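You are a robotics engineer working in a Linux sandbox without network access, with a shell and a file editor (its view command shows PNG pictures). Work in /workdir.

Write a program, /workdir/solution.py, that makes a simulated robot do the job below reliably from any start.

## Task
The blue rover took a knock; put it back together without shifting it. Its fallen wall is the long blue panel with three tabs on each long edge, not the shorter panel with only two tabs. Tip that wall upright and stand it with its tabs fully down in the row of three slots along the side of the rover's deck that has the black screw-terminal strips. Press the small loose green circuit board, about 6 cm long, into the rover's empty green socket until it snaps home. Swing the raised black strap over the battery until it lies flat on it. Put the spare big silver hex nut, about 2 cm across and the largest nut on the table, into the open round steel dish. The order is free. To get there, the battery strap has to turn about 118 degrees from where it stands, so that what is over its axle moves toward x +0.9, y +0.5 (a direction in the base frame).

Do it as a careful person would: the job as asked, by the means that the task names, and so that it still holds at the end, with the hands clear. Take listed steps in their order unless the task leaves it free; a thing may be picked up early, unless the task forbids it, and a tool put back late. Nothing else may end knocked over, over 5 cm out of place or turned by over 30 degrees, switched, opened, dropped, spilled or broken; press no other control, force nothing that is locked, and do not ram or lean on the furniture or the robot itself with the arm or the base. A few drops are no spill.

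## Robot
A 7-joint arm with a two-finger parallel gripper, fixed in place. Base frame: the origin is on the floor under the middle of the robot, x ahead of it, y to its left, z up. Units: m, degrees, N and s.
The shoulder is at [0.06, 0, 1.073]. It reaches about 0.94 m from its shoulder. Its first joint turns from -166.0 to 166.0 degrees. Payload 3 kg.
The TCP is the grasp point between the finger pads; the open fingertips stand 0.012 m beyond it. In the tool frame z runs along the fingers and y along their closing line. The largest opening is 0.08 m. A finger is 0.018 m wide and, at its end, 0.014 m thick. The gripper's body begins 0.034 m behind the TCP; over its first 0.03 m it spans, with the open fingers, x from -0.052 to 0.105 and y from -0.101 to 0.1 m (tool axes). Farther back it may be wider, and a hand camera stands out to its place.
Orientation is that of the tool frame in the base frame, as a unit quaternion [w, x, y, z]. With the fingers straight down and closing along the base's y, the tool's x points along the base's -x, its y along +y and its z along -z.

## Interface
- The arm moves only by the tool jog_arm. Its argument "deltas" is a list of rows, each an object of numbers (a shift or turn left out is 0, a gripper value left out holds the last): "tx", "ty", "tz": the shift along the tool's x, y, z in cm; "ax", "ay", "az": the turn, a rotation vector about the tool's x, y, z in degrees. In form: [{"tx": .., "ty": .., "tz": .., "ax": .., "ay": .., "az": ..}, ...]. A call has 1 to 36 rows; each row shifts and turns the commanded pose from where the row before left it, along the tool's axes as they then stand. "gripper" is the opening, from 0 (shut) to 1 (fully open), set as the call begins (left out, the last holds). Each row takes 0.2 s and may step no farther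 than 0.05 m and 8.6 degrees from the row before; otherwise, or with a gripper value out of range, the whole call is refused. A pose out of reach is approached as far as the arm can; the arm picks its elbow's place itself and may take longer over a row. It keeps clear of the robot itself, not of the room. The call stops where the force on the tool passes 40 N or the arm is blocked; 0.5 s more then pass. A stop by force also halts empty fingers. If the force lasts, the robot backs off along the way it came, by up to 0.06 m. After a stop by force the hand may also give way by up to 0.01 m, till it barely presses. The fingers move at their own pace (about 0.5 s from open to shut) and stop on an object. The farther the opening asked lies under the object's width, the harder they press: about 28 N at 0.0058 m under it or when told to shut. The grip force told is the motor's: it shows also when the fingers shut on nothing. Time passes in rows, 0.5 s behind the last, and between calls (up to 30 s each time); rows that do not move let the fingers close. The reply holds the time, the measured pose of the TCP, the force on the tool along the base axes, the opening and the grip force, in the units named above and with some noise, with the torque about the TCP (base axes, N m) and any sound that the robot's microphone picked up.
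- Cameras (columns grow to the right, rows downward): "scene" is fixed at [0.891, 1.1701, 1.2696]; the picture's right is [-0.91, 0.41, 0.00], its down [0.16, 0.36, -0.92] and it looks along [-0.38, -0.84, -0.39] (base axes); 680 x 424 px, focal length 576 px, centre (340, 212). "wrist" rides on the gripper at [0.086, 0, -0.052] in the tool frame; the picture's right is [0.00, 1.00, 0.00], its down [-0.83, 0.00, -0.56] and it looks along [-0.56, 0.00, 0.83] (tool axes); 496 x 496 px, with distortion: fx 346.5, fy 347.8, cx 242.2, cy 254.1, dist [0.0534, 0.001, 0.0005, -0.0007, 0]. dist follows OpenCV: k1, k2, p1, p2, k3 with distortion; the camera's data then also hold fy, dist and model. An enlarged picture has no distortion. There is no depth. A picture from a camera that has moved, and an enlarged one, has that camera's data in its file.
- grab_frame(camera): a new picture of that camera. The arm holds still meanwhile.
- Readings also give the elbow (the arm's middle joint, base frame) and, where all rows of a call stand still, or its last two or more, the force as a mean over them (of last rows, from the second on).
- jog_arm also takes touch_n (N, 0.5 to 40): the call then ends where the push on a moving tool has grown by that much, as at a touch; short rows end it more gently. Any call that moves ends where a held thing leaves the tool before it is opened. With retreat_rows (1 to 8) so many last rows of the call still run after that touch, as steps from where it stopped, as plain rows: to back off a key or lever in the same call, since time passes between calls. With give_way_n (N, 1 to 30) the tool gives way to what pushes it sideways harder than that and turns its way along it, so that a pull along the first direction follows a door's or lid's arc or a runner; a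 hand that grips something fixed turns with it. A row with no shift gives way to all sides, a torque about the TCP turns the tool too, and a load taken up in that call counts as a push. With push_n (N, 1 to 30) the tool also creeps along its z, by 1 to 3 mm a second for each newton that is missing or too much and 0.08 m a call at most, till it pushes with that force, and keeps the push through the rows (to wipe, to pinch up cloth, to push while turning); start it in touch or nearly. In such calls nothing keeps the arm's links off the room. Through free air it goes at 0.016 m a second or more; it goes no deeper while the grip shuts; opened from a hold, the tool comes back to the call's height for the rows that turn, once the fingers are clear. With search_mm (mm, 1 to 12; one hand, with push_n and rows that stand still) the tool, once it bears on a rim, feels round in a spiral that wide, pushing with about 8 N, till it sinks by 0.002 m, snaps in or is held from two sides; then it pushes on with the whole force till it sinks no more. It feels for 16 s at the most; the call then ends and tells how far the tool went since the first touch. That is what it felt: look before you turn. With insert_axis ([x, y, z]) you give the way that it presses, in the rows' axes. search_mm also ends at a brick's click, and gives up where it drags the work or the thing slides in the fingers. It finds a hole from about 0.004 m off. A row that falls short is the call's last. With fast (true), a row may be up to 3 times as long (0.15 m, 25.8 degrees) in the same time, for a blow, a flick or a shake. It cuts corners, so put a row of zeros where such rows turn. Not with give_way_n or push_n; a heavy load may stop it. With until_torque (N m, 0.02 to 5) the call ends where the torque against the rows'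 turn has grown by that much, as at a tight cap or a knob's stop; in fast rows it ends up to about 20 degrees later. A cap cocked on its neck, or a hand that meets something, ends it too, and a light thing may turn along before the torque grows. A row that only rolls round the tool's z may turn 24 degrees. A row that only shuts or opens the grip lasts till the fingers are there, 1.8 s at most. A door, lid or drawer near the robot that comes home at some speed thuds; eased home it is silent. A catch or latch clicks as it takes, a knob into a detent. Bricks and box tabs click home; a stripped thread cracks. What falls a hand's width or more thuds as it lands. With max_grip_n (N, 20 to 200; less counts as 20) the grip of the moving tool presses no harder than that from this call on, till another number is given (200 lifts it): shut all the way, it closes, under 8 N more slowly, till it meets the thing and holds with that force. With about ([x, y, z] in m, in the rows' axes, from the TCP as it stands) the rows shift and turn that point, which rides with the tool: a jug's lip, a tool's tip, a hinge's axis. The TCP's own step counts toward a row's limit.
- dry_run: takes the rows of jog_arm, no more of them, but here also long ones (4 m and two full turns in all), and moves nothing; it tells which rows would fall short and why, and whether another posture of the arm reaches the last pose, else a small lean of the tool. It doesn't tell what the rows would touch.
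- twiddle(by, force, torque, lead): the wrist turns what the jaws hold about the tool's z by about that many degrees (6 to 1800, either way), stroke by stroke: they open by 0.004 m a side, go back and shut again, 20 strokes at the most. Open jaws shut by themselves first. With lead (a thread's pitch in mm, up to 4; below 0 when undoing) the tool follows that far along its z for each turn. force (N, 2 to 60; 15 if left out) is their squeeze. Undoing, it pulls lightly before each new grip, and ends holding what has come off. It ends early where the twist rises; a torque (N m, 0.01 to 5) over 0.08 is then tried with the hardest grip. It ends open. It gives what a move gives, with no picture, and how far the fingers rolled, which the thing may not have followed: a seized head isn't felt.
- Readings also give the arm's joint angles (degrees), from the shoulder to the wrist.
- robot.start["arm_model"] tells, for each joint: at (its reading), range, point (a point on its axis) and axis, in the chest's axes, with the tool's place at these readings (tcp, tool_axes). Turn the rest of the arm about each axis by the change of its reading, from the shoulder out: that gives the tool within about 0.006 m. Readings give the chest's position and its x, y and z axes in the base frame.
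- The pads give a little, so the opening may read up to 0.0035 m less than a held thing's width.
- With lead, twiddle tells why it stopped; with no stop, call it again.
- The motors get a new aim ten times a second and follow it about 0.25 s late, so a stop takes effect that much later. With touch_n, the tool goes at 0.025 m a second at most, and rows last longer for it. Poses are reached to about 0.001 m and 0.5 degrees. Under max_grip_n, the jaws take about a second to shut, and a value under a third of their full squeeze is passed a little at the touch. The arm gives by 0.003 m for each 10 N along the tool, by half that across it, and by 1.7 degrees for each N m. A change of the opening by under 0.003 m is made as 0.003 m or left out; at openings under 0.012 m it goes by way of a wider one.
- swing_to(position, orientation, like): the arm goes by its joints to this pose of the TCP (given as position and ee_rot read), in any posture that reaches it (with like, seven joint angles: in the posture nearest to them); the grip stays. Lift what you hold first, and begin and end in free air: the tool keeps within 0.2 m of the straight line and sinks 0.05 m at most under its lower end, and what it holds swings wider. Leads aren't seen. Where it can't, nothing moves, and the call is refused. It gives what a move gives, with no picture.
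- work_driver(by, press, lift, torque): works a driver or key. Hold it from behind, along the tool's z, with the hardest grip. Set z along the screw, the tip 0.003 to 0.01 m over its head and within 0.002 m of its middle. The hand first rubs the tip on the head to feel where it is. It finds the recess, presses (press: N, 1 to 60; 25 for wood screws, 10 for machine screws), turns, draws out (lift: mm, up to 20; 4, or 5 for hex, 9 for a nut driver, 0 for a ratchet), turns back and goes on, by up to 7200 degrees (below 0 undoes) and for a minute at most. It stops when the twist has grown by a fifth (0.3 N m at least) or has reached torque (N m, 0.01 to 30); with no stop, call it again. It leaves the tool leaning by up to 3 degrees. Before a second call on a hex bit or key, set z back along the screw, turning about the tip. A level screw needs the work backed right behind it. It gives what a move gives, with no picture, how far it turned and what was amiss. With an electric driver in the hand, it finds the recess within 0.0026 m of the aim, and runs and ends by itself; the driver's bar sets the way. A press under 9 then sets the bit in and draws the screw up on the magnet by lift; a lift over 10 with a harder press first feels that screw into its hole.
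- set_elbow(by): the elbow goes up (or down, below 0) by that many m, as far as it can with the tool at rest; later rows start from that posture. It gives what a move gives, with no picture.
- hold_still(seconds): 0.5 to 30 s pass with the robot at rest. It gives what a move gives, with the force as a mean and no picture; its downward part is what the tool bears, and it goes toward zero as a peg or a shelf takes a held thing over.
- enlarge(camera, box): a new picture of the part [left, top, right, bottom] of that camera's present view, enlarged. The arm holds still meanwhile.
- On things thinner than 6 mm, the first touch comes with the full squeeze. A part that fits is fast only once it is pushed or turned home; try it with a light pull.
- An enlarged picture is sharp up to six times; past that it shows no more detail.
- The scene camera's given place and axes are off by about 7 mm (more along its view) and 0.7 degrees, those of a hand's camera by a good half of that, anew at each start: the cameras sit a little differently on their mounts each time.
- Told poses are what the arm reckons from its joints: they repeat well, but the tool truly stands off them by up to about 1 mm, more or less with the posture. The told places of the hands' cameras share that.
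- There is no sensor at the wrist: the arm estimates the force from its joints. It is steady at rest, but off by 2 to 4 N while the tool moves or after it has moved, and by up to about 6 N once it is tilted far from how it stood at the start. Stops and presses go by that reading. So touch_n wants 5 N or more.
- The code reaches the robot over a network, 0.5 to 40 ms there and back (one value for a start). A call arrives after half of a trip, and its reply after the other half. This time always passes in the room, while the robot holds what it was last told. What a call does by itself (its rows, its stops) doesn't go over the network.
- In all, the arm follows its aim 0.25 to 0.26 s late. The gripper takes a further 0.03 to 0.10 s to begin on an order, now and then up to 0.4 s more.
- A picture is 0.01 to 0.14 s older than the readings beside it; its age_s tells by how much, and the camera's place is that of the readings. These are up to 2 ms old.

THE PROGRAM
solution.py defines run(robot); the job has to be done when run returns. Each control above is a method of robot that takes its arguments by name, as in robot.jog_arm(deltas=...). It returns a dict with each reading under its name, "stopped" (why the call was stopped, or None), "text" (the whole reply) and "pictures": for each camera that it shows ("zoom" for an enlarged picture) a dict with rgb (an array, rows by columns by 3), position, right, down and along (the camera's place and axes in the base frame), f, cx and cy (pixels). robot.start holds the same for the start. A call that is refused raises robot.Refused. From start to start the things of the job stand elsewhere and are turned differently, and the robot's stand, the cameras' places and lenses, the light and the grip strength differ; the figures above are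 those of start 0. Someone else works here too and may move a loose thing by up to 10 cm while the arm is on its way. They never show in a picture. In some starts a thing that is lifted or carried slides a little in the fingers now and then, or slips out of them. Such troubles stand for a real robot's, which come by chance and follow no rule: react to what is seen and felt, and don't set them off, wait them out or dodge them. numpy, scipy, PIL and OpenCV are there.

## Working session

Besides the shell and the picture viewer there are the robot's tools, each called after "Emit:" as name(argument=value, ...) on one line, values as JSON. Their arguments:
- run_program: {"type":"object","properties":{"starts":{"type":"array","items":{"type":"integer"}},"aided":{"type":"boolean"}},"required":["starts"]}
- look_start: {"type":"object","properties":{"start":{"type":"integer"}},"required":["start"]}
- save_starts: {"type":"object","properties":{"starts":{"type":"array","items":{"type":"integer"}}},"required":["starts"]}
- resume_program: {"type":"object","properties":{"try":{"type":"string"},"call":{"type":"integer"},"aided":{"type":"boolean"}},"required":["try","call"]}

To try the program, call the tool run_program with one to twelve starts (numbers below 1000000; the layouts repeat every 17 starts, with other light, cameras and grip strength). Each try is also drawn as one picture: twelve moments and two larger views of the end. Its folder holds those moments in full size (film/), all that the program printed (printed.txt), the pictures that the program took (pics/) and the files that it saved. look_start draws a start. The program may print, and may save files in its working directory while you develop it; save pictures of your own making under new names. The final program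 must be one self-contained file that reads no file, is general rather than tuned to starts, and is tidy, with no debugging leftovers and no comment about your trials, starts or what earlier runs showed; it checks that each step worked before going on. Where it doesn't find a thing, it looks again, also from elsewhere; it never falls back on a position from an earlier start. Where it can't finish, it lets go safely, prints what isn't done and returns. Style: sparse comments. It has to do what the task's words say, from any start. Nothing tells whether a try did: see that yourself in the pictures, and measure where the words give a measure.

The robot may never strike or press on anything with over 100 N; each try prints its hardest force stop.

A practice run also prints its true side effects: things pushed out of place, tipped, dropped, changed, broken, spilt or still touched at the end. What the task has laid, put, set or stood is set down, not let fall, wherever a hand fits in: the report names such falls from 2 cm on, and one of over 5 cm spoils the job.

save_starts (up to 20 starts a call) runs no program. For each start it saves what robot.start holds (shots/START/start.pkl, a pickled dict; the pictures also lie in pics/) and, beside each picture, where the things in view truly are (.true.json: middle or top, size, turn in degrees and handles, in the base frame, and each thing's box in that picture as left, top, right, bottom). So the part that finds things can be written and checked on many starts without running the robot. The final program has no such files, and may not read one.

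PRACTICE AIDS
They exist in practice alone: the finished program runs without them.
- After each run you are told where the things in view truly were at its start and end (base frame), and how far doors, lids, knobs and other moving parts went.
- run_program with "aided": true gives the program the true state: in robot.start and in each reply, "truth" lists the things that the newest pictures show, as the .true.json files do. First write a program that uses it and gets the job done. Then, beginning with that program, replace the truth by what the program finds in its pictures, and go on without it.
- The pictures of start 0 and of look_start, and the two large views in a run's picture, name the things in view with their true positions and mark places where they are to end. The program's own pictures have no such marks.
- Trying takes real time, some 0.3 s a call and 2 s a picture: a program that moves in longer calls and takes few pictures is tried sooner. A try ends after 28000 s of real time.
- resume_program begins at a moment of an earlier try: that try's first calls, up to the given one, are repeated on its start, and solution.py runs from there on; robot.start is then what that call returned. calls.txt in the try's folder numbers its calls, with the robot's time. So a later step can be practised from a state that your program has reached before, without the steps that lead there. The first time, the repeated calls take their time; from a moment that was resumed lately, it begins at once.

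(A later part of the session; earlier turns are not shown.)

Emit:
run_program(starts=[10,11,12,13,14,15,16,17,18,19,20,21])

```text
start 10: the program ran to its end; ended at 263 s after 185 calls; force stops 0; side effects: none; picture: runs/024_start10/film.png
truly, at the start (base frame, m): slotted wall panel middle [0.234, 0.482, 0.746], turned -60.0 degrees; far deck slots top [0.473, 0.246, 0.812], turned 120.0 degrees; rover chassis middle [0.539, 0.393, 0.805], turned 120.0 degrees; battery strap middle [0.575, 0.234, 0.88], turned to 120.0 degrees (shut -3.0, open 170.0); nut middle [0.368, 0.58, 0.744], turned 135.0 degrees; steel parts dish middle [0.302, 0.681, 0.752], turned 46.0 degrees; work lamp switch middle [0.078, 0.55, 0.774], slid to 0.008 (shut 0.0, open 0.008); work lamp plug middle [-0.037, 0.677, 0.782], turned 135.0 degrees; work lamp cord middle [0.041, 0.665, 0.754]; alcohol pad tin middle [0.148, 0.686, 0.749], turned 135.0 degrees
truly, at the end (base frame, m): slotted wall panel middle [0.476, 0.241, 0.849], turned 120.0 degrees; far deck slots top [0.473, 0.246, 0.812], turned 120.0 degrees; rover chassis middle [0.539, 0.394, 0.805], turned 120.0 degrees; battery strap middle [0.616, 0.257, 0.852], turned to -0.4 degrees (shut -3.0, open 170.0); nut middle [0.303, 0.68, 0.751], turned 135.0 degrees; steel parts dish middle [0.303, 0.681, 0.752], turned 46.0 degrees; motor nut middle [0.559, 0.219, 0.827], turned 120.0 degrees; motor nut middle [0.575, 0.19, 0.827], turned 120.0 degrees; rover battery middle [0.6, 0.271, 0.839], turned 120.0 degrees; controller module middle [0.605, 0.376, 0.849], turned 121.0 degrees; timber stand middle [0.595, 0.286, 0.776], turned 120.0 degrees; motor nut middle [0.688, 0.253, 0.827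], turned 120.0 degrees; balance wire middle [0.657, 0.121, 0.798]; balance wire middle [0.66, 0.121, 0.799]; balance wire middle [0.663, 0.123, 0.798]; balance wire middle [0.665, 0.124, 0.798]
truly, parts that move: battery strap turns from -3 (shut) to 170 (open) degrees: 120 at the start, -0.4 to 120 on the way, -0.4 at the end; work lamp switch slides from 0 (shut) to 8 (open) mm: 8 at the start, 8 to 8 on the way, 8 at the end; drive wheel turns from 0 (shut) to 360 (open) degrees: 0 at the start, 0 to 0 on the way, 0 at the end; drive wheel turns from 0 (shut) to 360 (open) degrees: 0 at the start, 0 to 0 on the way, 0 at the end; test button slides from 0 (shut) to 1 (open) mm: -0 at the start, -0 to -0 on the way, -0 at the end; drive wheel turns from 0 (shut) to 360 (open) degrees: 0 at the start, 0 to 0 on the way, 0 at the end; brass wool slides from 0 (shut) to 11 (open) mm: -0 at the start, -0 to -0 on the way, -0 at the end; reverse switch slides from 0 (shut) to 3 (open) mm: 0 at the start, 0 to 0 on the way, 0 at the end

start 11: the program ran to its end; ended at 309 s after 275 calls; force stops 0; side effects: none; picture: runs/024_start11/film.png
truly, at the start (base frame, m): slotted wall panel middle [0.198, 0.447, 0.746], turned -60.0 degrees; far deck slots top [0.438, 0.211, 0.812], turned 120.0 degrees; rover chassis middle [0.504, 0.358, 0.805], turned 120.0 degrees; battery strap middle [0.54, 0.198, 0.88], turned to 120.0 degrees (shut -3.0, open 170.0); nut middle [0.332, 0.544, 0.744], turned 135.0 degrees; steel parts dish middle [0.279, 0.64, 0.752], turned 49.0 degrees; motor nut middle [0.503, 0.17, 0.827], turned 120.0 degrees; motor nut middle [0.517, 0.143, 0.827], turned 120.0 degrees; motor nut middle [0.524, 0.183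, 0.827], turned 120.0 degrees; motor nut middle [0.54, 0.155, 0.827], turned 120.0 degrees; rover battery middle [0.565, 0.236, 0.839], turned 120.0 degrees; drive wheel middle [0.484, 0.142, 0.778], turned to 0.0 degrees (shut 0.0, open 360.0); caster nut middle [0.482, 0.326, 0.827], turned 120.0 degrees; balance wire middle [0.622, 0.085, 0.798]; balance wire middle [0.625, 0.086, 0.799]; balance wire middle [0.627, 0.088, 0.798]
truly, at the end (base frame, m): slotted wall panel middle [0.269, 0.38, 0.777], turned -60.0 degrees; far deck slots top [0.438, 0.212, 0.812], turned 120.0 degrees; rover chassis middle [0.505, 0.358, 0.805], turned 120.0 degrees; battery strap middle [0.581, 0.222, 0.852], turned to -0.4 degrees (shut -3.0, open 170.0); nut middle [0.279, 0.639, 0.751], turned 135.0 degrees; steel parts dish middle [0.28, 0.641, 0.752], turned 49.0 degrees; controller module middle [0.571, 0.34, 0.849], turned 120.0 degrees; rover battery middle [0.565, 0.236, 0.839], turned 120.0 degrees; timber stand middle [0.559, 0.251, 0.776], turned 120.0 degrees; work lamp switch middle [0.042, 0.515, 0.774], slid to 0.008 (shut 0.0, open 0.008)
truly, parts that move: battery strap turns from -3 (shut) to 170 (open) degrees: 120 at the start, -0.4 to 120 on the way, -0.4 at the end; drive wheel turns from 0 (shut) to 360 (open) degrees: 0 at the start, 0 to 0 on the way, 0 at the end; test button slides from 0 (shut) to 1 (open) mm: -0 at the start, -0 to -0 on the way, -0 at the end; brass wool slides from 0 (shut) to 11 (open) mm: -0 at the start, -0 to -0 on the way, -0 at the end; work lamp switch slides from 0 (shut) to 8 (open) mm: 8 at the start, 8 to 8 on the way, 8 at the end; reverse switch slides from 0 (shut) to 3 (open) mm: 0 at the start, 0 to 0 on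 the way, 0 at the end; light switch slides from 0 (shut) to 3 (open) mm: 0 at the start, 0 to 0 on the way, 0 at the end; glue gun trigger slides from 0 (shut) to 8 (open) mm: -0 at the start, -0 to -0 on the way, -0 at the end
T: the wall has left its place [-143.  332.  -17.]
T: a move ended early (None) [-59. 230. 149.]
T: there is no way to the wall [-38. 196. 211.]
T: there is no way to the wall [-40. 196. 212.]
T: there is no way to the wall [-38. 196. 212.]
T: there is no way to the wall [-39. 197. 212.]
T: there is no way to the wall [-39. 197. 211.]
T: there is no way to the wall [-38. 201. 212.]
Not done, the wall is not in its slots: there is no way to the wall

start 12: the program ran to its end; ended at 273 s after 206 calls; force stops 0; side effects: none; picture: runs/024_start12/film.png
truly, at the start (base frame, m): slotted wall panel middle [0.198, 0.447, 0.746], turned -60.0 degrees; far deck slots top [0.438, 0.211, 0.812], turned 120.0 degrees; rover chassis middle [0.504, 0.358, 0.805], turned 120.0 degrees; battery strap middle [0.54, 0.198, 0.88], turned to 120.0 degrees (shut -3.0, open 170.0); nut middle [0.332, 0.544, 0.744], turned 135.0 degrees; steel parts dish middle [0.332, 0.658, 0.752], turned 135.0 degrees; motor nut middle [0.503, 0.17, 0.827], turned 120.0 degrees; rover battery middle [0.565, 0.236, 0.839], turned 120.0 degrees; motor nut middle [0.524, 0.183, 0.827], turned 120.0 degrees; motor nut middle [0.517, 0.143, 0.827], turned 120.0 degrees; motor nut middle [0.54, 0.155, 0.827], turned 120.0 degrees; timber stand middle [0.559, 0.251, 0.776], turned 120.0 degrees; drive wheel middle [0.484, 0.142, 0.778], turned to 0.0 degrees (shut 0.0, open 360.0); motor nut middle [0.637, 0.245, 0.827], turned 120.0 degrees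; motor nut middle [0.653, 0.218, 0.827], turned 120.0 degrees; motor nut middle [0.661, 0.258, 0.827], turned 120.0 degrees
truly, at the end (base frame, m): slotted wall panel middle [0.441, 0.206, 0.849], turned 120.0 degrees; far deck slots top [0.438, 0.211, 0.812], turned 120.0 degrees; rover chassis middle [0.504, 0.358, 0.805], turned 120.0 degrees; battery strap middle [0.58, 0.222, 0.852], turned to -0.4 degrees (shut -3.0, open 170.0); nut middle [0.332, 0.656, 0.751], turned 135.0 degrees; steel parts dish middle [0.333, 0.658, 0.752], turned 135.0 degrees; motor nut middle [0.524, 0.183, 0.827], turned 120.0 degrees; motor nut middle [0.54, 0.155, 0.827], turned 120.0 degrees; rover battery middle [0.565, 0.236, 0.839], turned 120.0 degrees; controller module middle [0.57, 0.341, 0.849], turned 121.0 degrees; timber stand middle [0.56, 0.251, 0.776], turned 120.0 degrees; motor nut middle [0.653, 0.218, 0.827], turned 120.0 degrees; balance wire middle [0.622, 0.085, 0.798]; balance wire middle [0.625, 0.086, 0.799]; balance wire middle [0.627, 0.088, 0.798]; balance wire middle [0.63, 0.089, 0.798]
truly, parts that move: battery strap turns from -3 (shut) to 170 (open) degrees: 120 at the start, -0.4 to 120 on the way, -0.4 at the end; drive wheel turns from 0 (shut) to 360 (open) degrees: 0 at the start, 0 to 0 on the way, 0 at the end; test button slides from 0 (shut) to 1 (open) mm: -0 at the start, -0 to -0 on the way, -0 at the end; work lamp switch slides from 0 (shut) to 8 (open) mm: 8 at the start, 8 to 8 on the way, 8 at the end; brass wool slides from 0 (shut) to 11 (open) mm: -0 at the start, -0 to -0 on the way, -0 at the end; glue gun switch slides from 0 (shut) to 8 (open) mm: 0 at the start, 0 to 0 on the way, 0 at the end; reverse switch slides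 from 0 (shut) to 3 (open) mm: 0 at the start, 0 to 0 on the way, 0 at the end; light switch slides from 0 (shut) to 3 (open) mm: 0 at the start, 0 to 0 on the way, 0 at the end

start 13: the program ran to its end; ended at 327 s after 251 calls; force stops 0; side effects: none; picture: runs/024_start13/film.png
truly, at the start (base frame, m): slotted wall panel middle [0.269, 0.518, 0.746], turned -60.0 degrees; far deck slots top [0.508, 0.282, 0.812], turned 120.0 degrees; rover chassis middle [0.574, 0.429, 0.805], turned 120.0 degrees; battery strap middle [0.61, 0.269, 0.88], turned to 120.0 degrees (shut -3.0, open 170.0); nut middle [0.403, 0.615, 0.744], turned 135.0 degrees; steel parts dish middle [0.403, 0.728, 0.752], turned 135.0 degrees; controller module middle [0.446, 0.544, 0.742], turned 135.0 degrees; work lamp switch middle [0.113, 0.585, 0.774], slid to 0.008 (shut 0.0, open 0.008); rover battery middle [0.636, 0.307, 0.839], turned 120.0 degrees; motor nut middle [0.595, 0.254, 0.827], turned 120.0 degrees; motor nut middle [0.587, 0.214, 0.827], turned 120.0 degrees; timber stand middle [0.63, 0.321, 0.776], turned 120.0 degrees; motor nut middle [0.611, 0.226, 0.827], turned 120.0 degrees; drive wheel middle [0.555, 0.212, 0.778], turned to 0.0 degrees (shut 0.0, open 360.0); alcohol pad tin middle [0.184, 0.721, 0.749], turned 135.0 degrees
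truly, at the end (base frame, m): slotted wall panel middle [0.512, 0.276, 0.849], turned 120.0 degrees; far deck slots top [0.508, 0.282, 0.812], turned 120.0 degrees; rover chassis middle [0.574, 0.429, 0.805], turned 120.0 degrees; battery strap middle [0.651, 0.293, 0.852], turned to -0.4 degrees (shut -3.0, open 170.0); nut middle [0.404, 0.723, 0.751], turned 136.0 degrees; steel parts dish middle [0.405, 0.726, 0.752], turned 135.0 degrees; motor nut middle [0.595, 0.254, 0.827], turned 120.0 degrees; motor nut middle [0.611, 0.226, 0.827], turned 120.0 degrees; rover battery middle [0.636, 0.307, 0.839], turned 120.0 degrees; controller module middle [0.64, 0.411, 0.849], turned 120.0 degrees; timber stand middle [0.63, 0.321, 0.776], turned 120.0 degrees; motor nut middle [0.724, 0.289, 0.827], turned 120.0 degrees; balance wire middle [0.693, 0.156, 0.798]; balance wire middle [0.696, 0.157, 0.799]; balance wire middle [0.698, 0.158, 0.798]; balance wire middle [0.701, 0.16, 0.798]
truly, parts that move: battery strap turns from -3 (shut) to 170 (open) degrees: 120 at the start, -0.4 to 120 on the way, -0.4 at the end; work lamp switch slides from 0 (shut) to 8 (open) mm: 8 at the start, 8 to 8 on the way, 8 at the end; drive wheel turns from 0 (shut) to 360 (open) degrees: 0 at the start, 0 to 0 on the way, 0 at the end; test button slides from 0 (shut) to 1 (open) mm: -0 at the start, -0 to -0 on the way, -0 at the end; brass wool slides from 0 (shut) to 11 (open) mm: -0 at the start, -0 to -0 on the way, -0 at the end; reverse switch slides from 0 (shut) to 3 (open) mm: 0 at the start, 0 to 0 on the way, 0 at the end; light switch slides from 0 (shut) to 3 (open) mm: 0 at the start, 0 to 0 on the way, 0 at the end; glue gun trigger slides from 0 (shut) to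 8 (open) mm: -0 at the start, -0 to -0 on the way, -0 at the end
T: something is in the way in the dish [132. 435. -59.]

start 14: the program ran to its end; ended at 260 s after 190 calls; force stops 0; side effects: none; picture: runs/024_start14/film.png
truly, at the start (base frame, m): slotted wall panel middle [0.198, 0.518, 0.746], turned -60.0 degrees; far deck slots top [0.438, 0.282, 0.812], turned 120.0 degrees; rover chassis middle [0.504, 0.429, 0.805], turned 120.0 degrees; battery strap middle [0.54, 0.269, 0.88], turned to 120.0 degrees (shut -3.0, open 170.0); nut middle [0.332, 0.615, 0.744], turned 135.0 degrees; steel parts dish middle [0.332, 0.728, 0.752], turned 135.0 degrees; caster nut middle [0.482, 0.397, 0.827], turned 120.0 degrees; rover battery middle [0.565, 0.307, 0.839], turned 120.0 degrees; motor nut middle [0.503, 0.241, 0.827], turned 120.0 degrees; motor nut middle [0.524, 0.254, 0.827], turned 120.0 degrees; motor nut middle [0.517, 0.214, 0.827], turned 120.0 degrees; motor nut middle [0.54, 0.226, 0.827], turned 120.0 degrees; motor nut middle [0.637, 0.316, 0.827], turned 120.0 degrees; timber stand middle [0.559, 0.321, 0.776], turned 120.0 degrees; drive wheel middle [0.484, 0.212, 0.778], turned to 0.0 degrees (shut 0.0, open 360.0); motor nut middle [0.653, 0.289, 0.827], turned 120.0 degrees
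truly, at the end (base frame, m): slotted wall panel middle [0.441, 0.276, 0.849], turned 120.0 degrees; far deck slots top [0.438, 0.282, 0.812], turned 120.0 degrees; rover chassis middle [0.504, 0.429, 0.805], turned 120.0 degrees; battery strap middle [0.58, 0.293, 0.852], turned to -0.4 degrees (shut -3.0, open 170.0); nut middle [0.332, 0.728, 0.751], turned 134.0 degrees; steel parts dish middle [0.333, 0.729, 0.752], turned 135.0 degrees; motor nut middle [0.524, 0.254, 0.827], turned 120.0 degrees; motor nut middle [0.54, 0.226, 0.827], turned 120.0 degrees; rover battery middle [0.565, 0.307, 0.839], turned 120.0 degrees; controller module middle [0.57, 0.411, 0.849], turned 120.0 degrees; timber stand middle [0.56, 0.321, 0.776], turned 120.0 degrees; balance wire middle [0.622, 0.156, 0.798]; motor nut middle [0.653, 0.289, 0.827], turned 120.0 degrees; balance wire middle [0.625, 0.157, 0.799]; balance wire middle [0.627, 0.158, 0.798]; balance wire middle [0.63, 0.16, 0.798]
truly, parts that move: battery strap turns from -3 (shut) to 170 (open) degrees: 120 at the start, -0.4 to 120 on the way, -0.4 at the end; drive wheel turns from 0 (shut) to 360 (open) degrees: 0 at the start, 0 to 0 on the way, 0 at the end; test button slides from 0 (shut) to 1 (open) mm: -0 at the start, -0 to -0 on the way, -0 at the end; brass wool slides from 0 (shut) to 11 (open) mm: -0 at the start, -0 to -0 on the way, -0 at the end; work lamp switch slides from 0 (shut) to 8 (open) mm: 8 at the start, 8 to 8 on the way, 8 at the end; glue gun trigger slides from 0 (shut) to 8 (open) mm: -0 at the start, -0 to -0 on the way, -0 at the end; reverse switch slides from 0 (shut) to 3 (open) mm: 0 at the start, 0 to 0 on the way, 0 at the end; light switch slides from 0 (shut) to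 3 (open) mm: 0 at the start, 0 to 0 on the way, 0 at the end

start 15: the program ran to its end; ended at 292 s after 223 calls; force stops 0; side effects: none; picture: runs/024_start15/film.png
truly, at the start (base frame, m): slotted wall panel middle [0.269, 0.518, 0.746], turned -60.0 degrees; far deck slots top [0.508, 0.282, 0.812], turned 120.0 degrees; rover chassis middle [0.574, 0.429, 0.805], turned 120.0 degrees; battery strap middle [0.61, 0.269, 0.88], turned to 120.0 degrees (shut -3.0, open 170.0); nut middle [0.403, 0.615, 0.744], turned 135.0 degrees; steel parts dish middle [0.403, 0.728, 0.752], turned 135.0 degrees; motor nut middle [0.587, 0.214, 0.827], turned 120.0 degrees; motor nut middle [0.573, 0.241, 0.827], turned 120.0 degrees; motor nut middle [0.611, 0.226, 0.827], turned 120.0 degrees; motor nut middle [0.595, 0.254, 0.827], turned 120.0 degrees; drive wheel middle [0.555, 0.212, 0.778], turned to 0.0 degrees (shut 0.0, open 360.0); rover battery middle [0.636, 0.307, 0.839], turned 120.0 degrees; balance wire middle [0.693, 0.156, 0.798]; caster nut middle [0.553, 0.397, 0.827], turned 120.0 degrees; balance wire middle [0.696, 0.157, 0.799]; balance wire middle [0.698, 0.158, 0.798]
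truly, at the end (base frame, m): slotted wall panel middle [0.512, 0.276, 0.849], turned 120.0 degrees; far deck slots top [0.508, 0.282, 0.812], turned 120.0 degrees; rover chassis middle [0.574, 0.429, 0.805], turned 120.0 degrees; battery strap middle [0.651, 0.293, 0.852], turned to -0.4 degrees (shut -3.0, open 170.0); nut middle [0.402, 0.722, 0.751], turned 136.0 degrees; steel parts dish middle [0.405, 0.728, 0.752], turned 136.0 degrees; motor nut middle [0.595, 0.254, 0.827], turned 120.0 degrees; motor nut middle [0.611, 0.226, 0.827], turned 120.0 degrees; drive wheel middle [0.555, 0.213, 0.778], turned to 0.0 degrees (shut 0.0, open 360.0); rover battery middle [0.636, 0.307, 0.839], turned 120.0 degrees; controller module middle [0.64, 0.411, 0.849], turned 121.0 degrees; timber stand middle [0.63, 0.321, 0.776], turned 120.0 degrees; motor nut middle [0.724, 0.289, 0.827], turned 120.0 degrees; balance wire middle [0.693, 0.156, 0.798]; balance wire middle [0.696, 0.157, 0.799]; balance wire middle [0.698, 0.158, 0.798]
truly, parts that move: battery strap turns from -3 (shut) to 170 (open) degrees: 120 at the start, -0.4 to 120 on the way, -0.4 at the end; drive wheel turns from 0 (shut) to 360 (open) degrees: 0 at the start, 0 to 0 on the way, 0 at the end; test button slides from 0 (shut) to 1 (open) mm: -0 at the start, -0 to -0 on the way, -0 at the end; work lamp switch slides from 0 (shut) to 8 (open) mm: 8 at the start, 8 to 8 on the way, 8 at the end; brass wool slides from 0 (shut) to 11 (open) mm: -0 at the start, -0 to -0 on the way, -0 at the end; reverse switch slides from 0 (shut) to 3 (open) mm: 0 at the start, 0 to 0 on the way, 0 at the end; light switch slides from 0 (shut) to 3 (open) mm: 0 at the start, 0 to 0 on the way, 0 at the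 end; glue gun switch slides from 0 (shut) to 8 (open) mm: 0 at the start, 0 to 0 on the way, 0 at the end

start 16: the program ran to its end; ended at 258 s after 191 calls; force stops 0; side effects: none; picture: runs/024_start16/film.png
truly, at the start (base frame, m): slotted wall panel middle [0.198, 0.518, 0.746], turned -60.0 degrees; far deck slots top [0.438, 0.282, 0.812], turned 120.0 degrees; rover chassis middle [0.504, 0.429, 0.805], turned 120.0 degrees; battery strap middle [0.54, 0.269, 0.88], turned to 120.0 degrees (shut -3.0, open 170.0); nut middle [0.332, 0.615, 0.744], turned 135.0 degrees; steel parts dish middle [0.332, 0.728, 0.752], turned 135.0 degrees; motor nut middle [0.503, 0.241, 0.827], turned 120.0 degrees; motor nut middle [0.524, 0.254, 0.827], turned 120.0 degrees; rover battery middle [0.565, 0.307, 0.839], turned 120.0 degrees; motor nut middle [0.517, 0.214, 0.827], turned 120.0 degrees; motor nut middle [0.54, 0.226, 0.827], turned 120.0 degrees; drive wheel middle [0.484, 0.212, 0.778], turned to 0.0 degrees (shut 0.0, open 360.0); timber stand middle [0.559, 0.321, 0.776], turned 120.0 degrees; motor nut middle [0.637, 0.316, 0.827], turned 120.0 degrees; controller module middle [0.375, 0.544, 0.742], turned 135.0 degrees; motor nut middle [0.653, 0.289, 0.827], turned 120.0 degrees
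truly, at the end (base frame, m): slotted wall panel middle [0.441, 0.275, 0.849], turned 120.0 degrees; far deck slots top [0.438, 0.282, 0.812], turned 120.0 degrees; rover chassis middle [0.504, 0.429, 0.805], turned 120.0 degrees; battery strap middle [0.58, 0.293, 0.852], turned to -0.4 degrees (shut -3.0, open 170.0); nut middle [0.332, 0.729, 0.751], turned 135.0 degrees; steel parts dish middle [0.332, 0.728, 0.752], turned 135.0 degrees; motor nut middle [0.524, 0.254, 0.827], turned 120.0 degrees; motor nut middle [0.54, 0.226, 0.827], turned 120.0 degrees; rover battery middle [0.565, 0.307, 0.839], turned 120.0 degrees; controller module middle [0.57, 0.411, 0.849], turned 120.0 degrees; timber stand middle [0.559, 0.321, 0.776], turned 120.0 degrees; motor nut middle [0.653, 0.289, 0.827], turned 120.0 degrees; balance wire middle [0.622, 0.156, 0.798]; balance wire middle [0.625, 0.157, 0.799]; balance wire middle [0.627, 0.158, 0.798]; balance wire middle [0.63, 0.16, 0.798]
truly, parts that move: battery strap turns from -3 (shut) to 170 (open) degrees: 120 at the start, -0.4 to 120 on the way, -0.4 at the end; drive wheel turns from 0 (shut) to 360 (open) degrees: 0 at the start, 0 to 0 on the way, 0 at the end; test button slides from 0 (shut) to 1 (open) mm: -0 at the start, -0 to -0 on the way, -0 at the end; brass wool slides from 0 (shut) to 11 (open) mm: -0 at the start, -0 to -0 on the way, -0 at the end; work lamp switch slides from 0 (shut) to 8 (open) mm: 8 at the start, 8 to 8 on the way, 8 at the end; glue gun trigger slides from 0 (shut) to 8 (open) mm: -0 at the start, -0 to -0 on the way, -0 at the end; glue gun switch slides from 0 (shut) to 8 (open) mm: 0 at the start, 0 to 0 on the way, 0 at the end; reverse switch slides from 0 (shut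) to 3 (open) mm: 0 at the start, 0 to 0 on the way, 0 at the end

start 17: the program ran to its end; ended at 287 s after 211 calls; force stops 0; side effects: none; picture: runs/024_start17/film.png
truly, at the start (base frame, m): slotted wall panel middle [0.269, 0.518, 0.746], turned -60.0 degrees; far deck slots top [0.508, 0.282, 0.812], turned 120.0 degrees; rover chassis middle [0.574, 0.429, 0.805], turned 120.0 degrees; battery strap middle [0.61, 0.269, 0.88], turned to 120.0 degrees (shut -3.0, open 170.0); nut middle [0.403, 0.615, 0.744], turned 135.0 degrees; steel parts dish middle [0.322, 0.7, 0.752], turned -138.0 degrees; work lamp switch middle [0.113, 0.585, 0.774], slid to 0.008 (shut 0.0, open 0.008); work lamp plug middle [-0.002, 0.712, 0.782], turned 135.0 degrees; work lamp cord middle [0.077, 0.701, 0.754]
truly, at the end (base frame, m): slotted wall panel middle [0.512, 0.274, 0.849], turned 120.0 degrees; far deck slots top [0.508, 0.281, 0.812], turned 120.0 degrees; rover chassis middle [0.574, 0.428, 0.805], turned 120.0 degrees; battery strap middle [0.651, 0.292, 0.852], turned to -0.4 degrees (shut -3.0, open 170.0); nut middle [0.322, 0.698, 0.751], turned 136.0 degrees; steel parts dish middle [0.322, 0.7, 0.752], turned -138.0 degrees; motor nut middle [0.595, 0.254, 0.827], turned 120.0 degrees; motor nut middle [0.611, 0.225, 0.827], turned 120.0 degrees; rover battery middle [0.636, 0.306, 0.839], turned 120.0 degrees; controller module middle [0.64, 0.411, 0.849], turned 121.0 degrees; timber stand middle [0.63, 0.321, 0.776], turned 120.0 degrees; motor nut middle [0.724, 0.289, 0.827], turned 120.0 degrees; balance wire middle [0.692, 0.156, 0.798]; balance wire middle [0.696, 0.157, 0.799]; balance wire middle [0.698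, 0.158, 0.798]; balance wire middle [0.701, 0.16, 0.798]
truly, parts that move: battery strap turns from -3 (shut) to 170 (open) degrees: 120 at the start, -0.4 to 120 on the way, -0.4 at the end; work lamp switch slides from 0 (shut) to 8 (open) mm: 8 at the start, 8 to 8 on the way, 8 at the end; drive wheel turns from 0 (shut) to 360 (open) degrees: 0 at the start, 0 to 0 on the way, 0 at the end; drive wheel turns from 0 (shut) to 360 (open) degrees: 0 at the start, 0 to 0 on the way, 0 at the end; drive wheel turns from 0 (shut) to 360 (open) degrees: 0 at the start, 0 to 0 on the way, 0 at the end; test button slides from 0 (shut) to 1 (open) mm: -0 at the start, -0 to -0 on the way, -0 at the end; brass wool slides from 0 (shut) to 11 (open) mm: -0 at the start, -0 to -0 on the way, -0 at the end; reverse switch slides from 0 (shut) to 3 (open) mm: 0 at the start, 0 to 0 on the way, 0 at the end
T: there is no way to the wall [ 74. 430. 219.]

start 18: the program ran to its end; ended at 496 s after 401 calls; force stops 0; side effects: none; picture: runs/024_start18/film.png
truly, at the start (base frame, m): slotted wall panel middle [0.269, 0.518, 0.746], turned -60.0 degrees; far deck slots top [0.508, 0.282, 0.812], turned 120.0 degrees; rover chassis middle [0.574, 0.429, 0.805], turned 120.0 degrees; battery strap middle [0.61, 0.269, 0.88], turned to 120.0 degrees (shut -3.0, open 170.0); nut middle [0.403, 0.615, 0.744], turned 135.0 degrees; steel parts dish middle [0.332, 0.709, 0.752], turned 137.0 degrees; motor nut middle [0.573, 0.241, 0.827], turned 120.0 degrees; motor nut middle [0.595, 0.254, 0.827], turned 120.0 degrees; rover battery middle [0.636, 0.307, 0.839], turned 120.0 degrees; motor nut middle [0.587, 0.214, 0.827], turned 120.0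 degrees; controller module middle [0.446, 0.544, 0.742], turned 135.0 degrees; motor nut middle [0.611, 0.226, 0.827], turned 120.0 degrees; timber stand middle [0.63, 0.321, 0.776], turned 120.0 degrees; drive wheel middle [0.555, 0.212, 0.778], turned to 0.0 degrees (shut 0.0, open 360.0); motor nut middle [0.708, 0.316, 0.827], turned 120.0 degrees; motor nut middle [0.732, 0.329, 0.827], turned 120.0 degrees
truly, at the end (base frame, m): slotted wall panel middle [0.495, 0.282, 0.862], turned 133.0 degrees; far deck slots top [0.538, 0.237, 0.812], turned 133.0 degrees; rover chassis middle [0.569, 0.395, 0.805], turned 133.0 degrees; battery strap middle [0.674, 0.28, 0.852], turned to -0.4 degrees (shut -3.0, open 170.0); nut middle [0.331, 0.708, 0.751], turned 135.0 degrees; steel parts dish middle [0.332, 0.709, 0.752], turned 138.0 degrees; rover battery middle [0.656, 0.29, 0.839], turned 133.0 degrees; controller module middle [0.637, 0.393, 0.849], turned 133.0 degrees; caster nut middle [0.555, 0.359, 0.827], turned 133.0 degrees; motor nut middle [0.628, 0.23, 0.827], turned 133.0 degrees; motor nut middle [0.611, 0.212, 0.827], turned 133.0 degrees; motor nut middle [0.65, 0.206, 0.827], turned 133.0 degrees; motor nut middle [0.63, 0.189, 0.827], turned 133.0 degrees; motor nut middle [0.725, 0.316, 0.827], turned 133.0 degrees; motor nut middle [0.746, 0.293, 0.827], turned 133.0 degrees; motor nut middle [0.745, 0.334, 0.827], turned 133.0 degrees
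truly, parts that move: battery strap turns from -3 (shut) to 170 (open) degrees: 120 at the start, -0.4 to 120 on the way, -0.4 at the end; drive wheel turns from 0 (shut) to 360 (open) degrees: 0 at the start, 0 to 0 on the way, 0 at the end; test button slides from 0 (shut) to 1 (open) mm: -0 at the start, -0 to -0 on the way, -0 at the end; brass wool slides from 0 (shut) to 11 (open) mm: -0 at the start, -0 to -0 on the way, -0 at the end; work lamp switch slides from 0 (shut) to 8 (open) mm: 8 at the start, 8 to 8 on the way, 8 at the end; glue gun trigger slides from 0 (shut) to 8 (open) mm: -0 at the start, -0 to -0 on the way, -0 at the end; reverse switch slides from 0 (shut) to 3 (open) mm: 0 at the start, 0 to 0 on the way, 0 at the end; light switch slides from 0 (shut) to 3 (open) mm: 0 at the start, 0 to 0 on the way, 0 at the end
T: there is no way to the wall [ 89. 422. 214.]
T: the wall is not in the fingers [-128.  331.  -69.]
T: a move ended early (stopped in row 1: the held thing left the tool; th [ 2. -7. 87.]
T: the rover was not where it had been [ 88.  10. 248.]
T: the rover was not where it had been [ 88.   9. 250.]
T: the rover was not where it had been [ 88.   9. 249.]
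T: the rover was not where it had been [ 88.   9. 249.]
T: the rover was not where it had been [ 89.  10. 249.]
Not done, the wall is not in its slots: the rover was not where it had been

start 19: the program ran to its end; ended at 390 s after 282 calls; force stops 0; side effects: none; picture: runs/024_start19/film.png
truly, at the start (base frame, m): slotted wall panel middle [0.198, 0.518, 0.746], turned -60.0 degrees; far deck slots top [0.438, 0.282, 0.812], turned 120.0 degrees; rover chassis middle [0.504, 0.429, 0.805], turned 120.0 degrees; battery strap middle [0.54, 0.269, 0.88], turned to 120.0 degrees (shut -3.0, open 170.0); nut middle [0.332, 0.615, 0.744], turned 135.0 degrees; steel parts dish middle [0.283, 0.72, 0.752], turned -36.0 degrees; work lamp switch middle [0.042, 0.585, 0.774], slid to 0.008 (shut 0.0, open 0.008)
truly, at the end (base frame, m): slotted wall panel middle [0.441, 0.276, 0.849], turned 121.0 degrees; far deck slots top [0.438, 0.282, 0.812], turned 120.0 degrees; rover chassis middle [0.504, 0.429, 0.805], turned 120.0 degrees; battery strap middle [0.58, 0.293, 0.852], turned to -0.4 degrees (shut -3.0, open 170.0); nut middle [0.283, 0.719, 0.751], turned 135.0 degrees; steel parts dish middle [0.283, 0.72, 0.752], turned -36.0 degrees; motor nut middle [0.524, 0.254, 0.827], turned 120.0 degrees; motor nut middle [0.54, 0.226, 0.827], turned 120.0 degrees; rover battery middle [0.565, 0.307, 0.839], turned 120.0 degrees; controller module middle [0.57, 0.411, 0.849], turned 120.0 degrees; motor nut middle [0.653, 0.289, 0.827], turned 120.0 degrees; balance wire middle [0.622, 0.156, 0.798]; balance wire middle [0.625, 0.157, 0.799]; balance wire middle [0.627, 0.158, 0.798]; balance wire middle [0.63, 0.16, 0.798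]; motor nut middle [0.661, 0.329, 0.827], turned 120.0 degrees
truly, parts that move: battery strap turns from -3 (shut) to 170 (open) degrees: 120 at the start, -0.4 to 120 on the way, -0.4 at the end; work lamp switch slides from 0 (shut) to 8 (open) mm: 8 at the start, 8 to 8 on the way, 8 at the end; drive wheel turns from 0 (shut) to 360 (open) degrees: 0 at the start, 0 to 0 on the way, 0 at the end; drive wheel turns from 0 (shut) to 360 (open) degrees: 0 at the start, 0 to 0 on the way, 0 at the end; tape lock slides from 0 (shut) to 6 (open) mm: 0 at the start, 0 to 0 on the way, 0 at the end; drive wheel turns from 0 (shut) to 360 (open) degrees: 0 at the start, 0 to 0 on the way, 0 at the end; test button slides from 0 (shut) to 1 (open) mm: -0 at the start, -0 to -0 on the way, -0 at the end; brass wool slides from 0 (shut) to 11 (open) mm: -0 at the start, -0 to -0 on the way, -0 at the end
T: the wall has left its place [-142.  330.  -18.]
T: the tabs do not go into the slots [-1. -7. 67.]

start 20: the program ran to its end; ended at 301 s after 233 calls; force stops 1, the hardest at 40 N; side effects: none; picture: runs/024_start20/film.png
truly, at the start (base frame, m): slotted wall panel middle [0.269, 0.447, 0.746], turned -60.0 degrees; far deck slots top [0.508, 0.211, 0.812], turned 120.0 degrees; rover chassis middle [0.574, 0.358, 0.805], turned 120.0 degrees; battery strap middle [0.61, 0.198, 0.88], turned to 120.0 degrees (shut -3.0, open 170.0); nut middle [0.403, 0.544, 0.744], turned 135.0 degrees; steel parts dish middle [0.359, 0.651, 0.752], turned -41.0 degrees; work lamp switch middle [0.113, 0.515, 0.774], slid to 0.008 (shut 0.0, open 0.008); alcohol pad tin middle [0.184, 0.651, 0.749], turned 135.0 degrees; work lamp cord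 middle [0.077, 0.63, 0.754]; work lamp plug middle [-0.002, 0.641, 0.782], turned 135.0 degrees; brass wool middle [0.17, 0.735, 0.76], slid to -0.0 (shut 0.0, open 0.011); brass wool pot middle [0.17, 0.735, 0.752], turned 135.0 degrees; nail brush middle [0.297, 0.735, 0.757], turned -155.0 degrees
truly, at the end (base frame, m): slotted wall panel middle [0.512, 0.205, 0.849], turned 120.0 degrees; far deck slots top [0.508, 0.211, 0.812], turned 120.0 degrees; rover chassis middle [0.575, 0.358, 0.805], turned 120.0 degrees; battery strap middle [0.651, 0.222, 0.852], turned to -0.4 degrees (shut -3.0, open 170.0); nut middle [0.357, 0.653, 0.751], turned 115.0 degrees; steel parts dish middle [0.356, 0.653, 0.752], turned -41.0 degrees; motor nut middle [0.595, 0.183, 0.827], turned 120.0 degrees; motor nut middle [0.611, 0.155, 0.827], turned 120.0 degrees; rover battery middle [0.636, 0.236, 0.839], turned 120.0 degrees; controller module middle [0.641, 0.341, 0.849], turned 120.0 degrees; timber stand middle [0.63, 0.251, 0.776], turned 120.0 degrees; motor nut middle [0.724, 0.218, 0.827], turned 120.0 degrees; balance wire middle [0.693, 0.085, 0.798]; balance wire middle [0.696, 0.086, 0.799]; balance wire middle [0.698, 0.088, 0.798]; balance wire middle [0.701, 0.089, 0.798]
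truly, parts that move: battery strap turns from -3 (shut) to 170 (open) degrees: 120 at the start, -0.4 to 120 on the way, -0.4 at the end; work lamp switch slides from 0 (shut) to 8 (open) mm: 8 at the start, 8 to 8 on the way, 8 at the end; brass wool slides from 0 (shut) to 11 (open) mm: -0 at the start, -0 to -0 on the way, -0 at the end; drive wheel turns from 0 (shut) to 360 (open) degrees: 0 at the start, 0 to 0 on the way, 0 at the end; drive wheel turns from 0 (shut) to 360 (open) degrees: 0 at the start, 0 to 0 on the way, 0 at the end; test button slides from 0 (shut) to 1 (open) mm: -0 at the start, -0 to -0 on the way, -0 at the end; drive wheel turns from 0 (shut) to 360 (open) degrees: 0 at the start, 0 to 0 on the way, 0 at the end; glue gun switch slides from 0 (shut) to 8 (open) mm: 0 at the start, 0 to 0 on the way, 0 at the end
T: the nut has left its place [ 77. 342. -27.]
T: a move ended early (stopped in row 7: the held thing left the tool; th [ 77. 258.   9.]

start 21: the program ran to its end; ended at 290 s after 201 calls; force stops 0; side effects: none; picture: runs/024_start21/film.png
truly, at the start (base frame, m): slotted wall panel middle [0.269, 0.447, 0.746], turned -60.0 degrees; far deck slots top [0.508, 0.211, 0.812], turned 120.0 degrees; rover chassis middle [0.574, 0.358, 0.805], turned 120.0 degrees; battery strap middle [0.61, 0.198, 0.88], turned to 120.0 degrees (shut -3.0, open 170.0); nut middle [0.403, 0.544, 0.744], turned 135.0 degrees; steel parts dish middle [0.324, 0.622, 0.752], turned 137.0 degrees; motor nut middle [0.573, 0.17, 0.827], turned 120.0 degrees; motor nut middle [0.595, 0.183, 0.827], turned 120.0 degrees; rover battery middle [0.636, 0.236, 0.839], turned 120.0 degrees; motor nut middle [0.587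, 0.143, 0.827], turned 120.0 degrees; controller module middle [0.446, 0.474, 0.742], turned 135.0 degrees; motor nut middle [0.611, 0.155, 0.827], turned 120.0 degrees; drive wheel middle [0.555, 0.142, 0.778], turned to 0.0 degrees (shut 0.0, open 360.0); timber stand middle [0.63, 0.251, 0.776], turned 120.0 degrees
truly, at the end (base frame, m): slotted wall panel middle [0.512, 0.205, 0.849], turned 119.0 degrees; far deck slots top [0.508, 0.212, 0.812], turned 120.0 degrees; rover chassis middle [0.576, 0.358, 0.805], turned 120.0 degrees; battery strap middle [0.651, 0.221, 0.852], turned to -0.4 degrees (shut -3.0, open 170.0); nut middle [0.324, 0.621, 0.751], turned 135.0 degrees; steel parts dish middle [0.324, 0.622, 0.752], turned 137.0 degrees; motor nut middle [0.595, 0.183, 0.827], turned 120.0 degrees; motor nut middle [0.61, 0.155, 0.827], turned 120.0 degrees; rover battery middle [0.636, 0.236, 0.839], turned 119.0 degrees; controller module middle [0.642, 0.34, 0.849], turned 120.0 degrees; timber stand middle [0.63, 0.251, 0.776], turned 120.0 degrees; motor nut middle [0.724, 0.217, 0.827], turned 119.0 degrees; balance wire middle [0.692, 0.085, 0.798]; balance wire middle [0.695, 0.086, 0.799]; balance wire middle [0.698, 0.087, 0.798]; balance wire middle [0.7, 0.089, 0.798]
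truly, parts that move: battery strap turns from -3 (shut) to 170 (open) degrees: 120 at the start, -0.4 to 120 on the way, -0.4 at the end; drive wheel turns from 0 (shut) to 360 (open) degrees: 0 at the start, 0 to 0 on the way, 0 at the end; test button slides from 0 (shut) to 1 (open) mm: -0 at the start, -0 to -0 on the way, -0 at the end; work lamp switch slides from 0 (shut) to 8 (open) mm: 8 at the start, 8 to 8 on the way, 8 at the end; brass wool slides from 0 (shut) to 11 (open) mm: -0 at the start, -0 to -0 on the way, -0 at the end; reverse switch slides from 0 (shut) to 3 (open) mm: 0 at the start, 0 to 0 on the way, 0 at the end; light switch slides from 0 (shut) to 3 (open) mm: 0 at the start, 0 to 0 on the way, 0 at the end; glue gun trigger slides from 0 (shut) to 8 (open) mm: -0 at the start, -0 to -0 on the way, -0 at the end
T: the wall has left its place [-139.  332.  -19.]
```

```bash
cd /workdir; for s in 11 18; do echo == $s; awk '/wall_is_home/{f=1} f' runs/024_start$s/trace.txt | grep -v " rub \|wall_is_home\|grip (80" | cut -c1-175 | head -48; done
```

```text
== 11
   fit rover v26 0.95 <[438.48 212.14 825.68] z[0. 0. 1.] yaw29.76>
v28 measure_rover <[ 0.35  0.11 -0.4 ] z[0. 0. 1.] yaw-0.48>
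   fit wall v30 0.46 <[192.12 459.79 747.43] z[-0. -0. -1.] yaw-60.08>
   fit wall v31 0.10 <[197.65 478.98 777.38] z[-0.75 -0.67 -0.  ] yaw131.70>
   fit wall v33 0.52 <[196.04 453.65 747.43] z[0. 0. 1.] yaw120.06>
   fit wall v34 0.10 <[197.76 478.78 777.38] z[-0.74 -0.67 -0.  ] yaw131.88>
   fit wall v36 0.97 <[199.27 448.37 747.43] z[0. 0. 1.] yaw119.89>
v36 locate wall <[199.27 448.37 747.43] z[0. 0. 1.] yaw119.89> rel [-87.31 324.67 -78.65]
   fit wall v37 0.15 <[189.69 457.66 747.43] z[0. 0. 1.] yaw120.39>
tip_wall() RAISED Trouble('the wall has left its place')
stand_wall() RAISED Trouble('the wall has left its place')
v37 grip (62.80) at [147.2 426.8 808.9] F[-1.8 -1.6 -0.3] gap 62.9 
   fit rover v38 0.95 <[438.73 212.13 825.73] z[0. 0. 1.] yaw29.73>
v40 measure_rover <[ 0.57 -0.03 -0.35] z[0. 0. 1.] yaw-0.52>
   fit wall v42 0.62 <[235.36 354.82 747.43] z[0. 0. 1.] yaw119.73>
   fit wall v43 0.08 <[204.99 390.59 777.38] z[-0.66 -0.75 -0.  ] yaw138.74>
   fit wall v46 0.98 <[232.7  360.5  747.43] z[0. 0. 1.] yaw119.73>
v46 locate wall <[232.7  360.5  747.43] z[0. 0. 1.] yaw119.73> rel [-102.69  231.92  -78.65]
   fit wall v47 0.99 <[232.49 359.65 747.43] z[0. 0. 1.] yaw119.69>
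v47 feel_to True err [-0.68  0.65  0.37] [-0.1  -0.1   0.01] at [194.1 344.5 756.9] F[-1.5 -0.6 -0.3] gap 55.8 
v47 grip (0) at [194.4 344.4 756.9] F[-2.3 -1.1  0.9] gap 36.6 
v47 take (wall) -> <[27.98  6.5  30.98] z[ 0.57  0.   -0.82] yaw-90.02>
v47 feel_to True err [-0.54  0.67 -0.81] [-0.13 -0.28  0.05] at [275.7 391.  818.7] F[3.4 1.2 1.7] gap 36.6 row 4: the force on the tool chang
v47 grip (58) at [275.7 390.9 818.7] F[2.7 1.2 1.5] gap 57.6 
v47 tip_wall () -> None
stand_wall() RAISED Trouble('a move ended early (None)')
v47 grip (46.70) at [270.8 381.  974.9] F[-1.   1.5  1.2] gap 46.6 
   fit rover v48 0.95 <[438.33 211.85 825.31] z[0. 0. 1.] yaw29.74>
v50 measure_rover <[ 0.08 -0.07 -0.77] z[0. 0. 1.] yaw-0.51>
   fit wall v52 0.99 <[270.04 380.51 777.38] z[0.87 0.5  0.  ] yaw119.69>
v52 locate wall <[270.04 380.51 777.38] z[0.87 0.5  0.  ] yaw119.69> rel [-60.35 230.4  -48.7 ]
stand_wall() RAISED Trouble('there is no way to the wall')
   fit rover v53 0.95 <[438.4  211.97 825.33] z[0. 0. 1.] yaw29.72>
v55 measure_rover <[ 0.2   0.   -0.75] z[0. 0. 1.] yaw-0.52>
   fit wall v57 0.99 <[269.96 380.63 777.38] z[0.87 0.49 0.  ] yaw119.59>
v57 locate wall <[269.96 380.63 777.38] z[0.87 0.49 0.  ] yaw119.59> rel [-60.36 230.54 -48.7 ]
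stand_wall() RAISED Trouble('there is no way to the wall')
   fit rover v58 0.95 <[438.3  212.08 825.27] z[0. 0. 1.] yaw29.75>
v60 measure_rover <[ 0.17  0.15 -0.81] z[0. 0. 1.] yaw-0.49>
   fit wall v62 0.99 <[270.2  380.56 777.38] z[0.87 0.5  0.  ] yaw119.71>
v62 locate wall <[270.2  380.56 777.38] z[0.87 0.5  0.  ] yaw119.71> rel [-60.19 230.36 -48.7 ]
stand_wall() RAISED Trouble('there is no way to the wall')
   fit rover v63 0.95 <[438.44 211.8  825.13] z[0. 0. 1.] yaw29.74>
v65 measure_rover <[ 0.15 -0.16 -0.95] z[0. 0. 1.] yaw-0.50>
   fit wall v67 0.99 <[269.69 380.85 777.38] z[0.87 0.49 0.  ] yaw119.63>
v67 locate wall <[269.69 380.85 777.38] z[0.87 0.49 0.  ] yaw119.63> rel [-60.48 230.87 -48.7 ]
stand_wall() RAISED Trouble('there is no way to the wall')
   fit rover v68 0.95 <[438.44 211.96 825.29] z[0. 0. 1.] yaw29.79>
== 18
   fit rover v26 0.95 <[508.33 282.34 824.95] z[0. 0. 1.] yaw30.15>
v28 measure_rover <[ 0.43  0.14 -0.08] z[0. 0. 1.] yaw-0.07>
   fit wall v30 0.52 <[268.52 517.27 746.39] z[0. 0. 1.] yaw-59.60>
   fit wall v31 0.10 <[275.4  534.25 776.34] z[0.76 0.65 0.  ] yaw130.68>
   fit wall v33 0.99 <[269.12 518.   746.39] z[0. 0. 1.] yaw119.94>
v33 locate wall <[269.12 518.   746.39] z[0. 0. 1.] yaw119.94> rel [-87.69 324.17 -78.65]
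tip_wall() RAISED Trouble('there is no way to the wall')
stand_wall() RAISED Trouble('there is no way to the wall')
   fit rover v34 0.95 <[508.33 282.07 824.83] z[0. 0. 1.] yaw30.13>
v36 measure_rover <[ 0.29 -0.09 -0.21] z[0. 0. 1.] yaw-0.08>
   fit wall v38 0.97 <[269.2  518.06 746.39] z[0. 0. 1.] yaw119.85>
v38 locate wall <[269.2  518.06 746.39] z[0. 0. 1.] yaw119.85> rel [-87.59 324.18 -78.65]
   fit wall v39 0.99 <[269.37 517.66 746.39] z[0. 0. 1.] yaw119.89>
v39 feel_to True err [ 0.08 -0.57  0.23] [-0.02 -0.29  0.12] at [230.9 503.7 756.4] F[-2.5  0.9 -0.1] gap 55.9 
v39 grip (0) at [230.9 503.7 756.5] F[-2.6  0.7 -0.1] gap 0.0 
take(wall, <[231.01 503.11 756.54] z[ 0.5   0.29 -0.82] yaw29.89>, 36.60) RAISED Trouble('the wall is not in the fingers')
tip_wall() RAISED Trouble('the wall is not in the fingers')
stand_wall() RAISED Trouble('the wall is not in the fingers')
v39 grip (7.00) at [230.9 503.7 756.5] F[-2.6  0.8 -0.2] gap 5.9 
   fit rover v40 0.98 <[508.25 282.14 824.89] z[0. 0. 1.] yaw30.12>
v42 measure_rover <[ 0.26  0.01 -0.15] z[0. 0. 1.] yaw-0.10>
   fit wall v44 0.99 <[325.25 463.37 746.39] z[0. 0. 1.] yaw119.61>
v44 locate wall <[325.25 463.37 746.39] z[0. 0. 1.] yaw119.61> rel [-66.68 248.72 -78.65]
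   fit wall v45 0.98 <[326.36 463.23 746.39] z[0. 0. 1.] yaw119.64>
v45 feel_to True err [ 0.1  -0.05  0.24] [-0.12 -0.24 -0.16] at [288.1 449.  756.4] F[-1.9 -0.6  0.6] gap 55.9 
v45 grip (0) at [288.  448.8 756.4] F[-1.6 -0.4  0.8] gap 36.7 
v45 take (wall) -> <[27.56  6.5  31.31] z[ 0.57  0.   -0.82] yaw-89.97>
v45 feel_to True err [ 0.12 -0.01 -0.26] [-0.31 -0.01 -0.12] at [369.2 495.1 816.8] F[-1.1  2.  -1.4] gap 36.7 row 5: the force on the tool chang
v45 grip (58) at [369.2 495.1 816.8] F[-1.   1.9 -1.3] gap 57.5 
v45 tip_wall () -> None
   fit wall v46 1.00 <[364.69 484.13 776.24] z[0.87 0.49 0.  ] yaw119.60>
v46 feel_to True err [ 0.81 -1.48  1.74] [-0.1   0.06  0.01] at [363.  484.1 806. ] F[-1.6  1.2 -0.1] gap 39.7 
v46 grip (0) at [363.  484.1 806.1] F[-1.8  0.8 -0.1] gap 12.7 
v46 take (wall) -> <[-0.84  0.   29.86] z[0. 1. 0.] yaw-0.01>
   fit wall v47 0.93 <[364.06 483.32 780.25] z[0.87 0.49 0.  ] yaw119.46>
v47 wall_in_hand (<[-0.84  0.   29.86] z[0. 1. 0.] yaw-0.01>) -> <[-1.46  0.23 41.25] z[-0.  1.  0.] yaw0.12>
  !! None stopped in row 1: the held thing left the tool; the commanded pose is now the measured one at [513.4 276.7 911.6] F[-1.   1.8 -0.4] gap 0.0 row 1: the held thing lef
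settle(<[511.4  277.1  905.15] z[-0.  0. -1.] yaw-59.76>, 0.30, 85) RAISED Trouble('a move ended early (stopped in row 1: the held thing left the tool; the commanded pose is n
stand_wall() RAISED Trouble('a move ended early (stopped in row 1: the held thing left the tool; the commanded pose is now the measured one)')
v47 grip (7.00) at [513.2 277.1 911.9] F[-0.6  2.  -1.7] gap 5.9 
   fit rover v48 0.12 <[509.53 287.56 826.7 ] z[0. 0. 1.] yaw31.02>
   fit rover v51 0.38 <[718.31 389.77 841.46] z[0. 0. 1.] yaw-137.30>
   fit rover v52 0.74 <[537.37 236.9  825.63] z[0. 0. 1.] yaw43.33>
v57 calibrate <[537.53 237.01 825.07] z[0. 0. 1.] yaw43.49> mount [ 87.58   0.62 -50.57]
v57 find_rover () -> None
measure_rover((0, 15, 75), (0, 55, 0), (0, -25, 0)) RAISED Trouble('the rover was not where it had been')
stand_wall() RAISED Trouble('the rover was not where it had been')
   fit rover v58 0.09 <[540.1  237.93 823.75] z[0. 0. 1.] yaw44.18>
```

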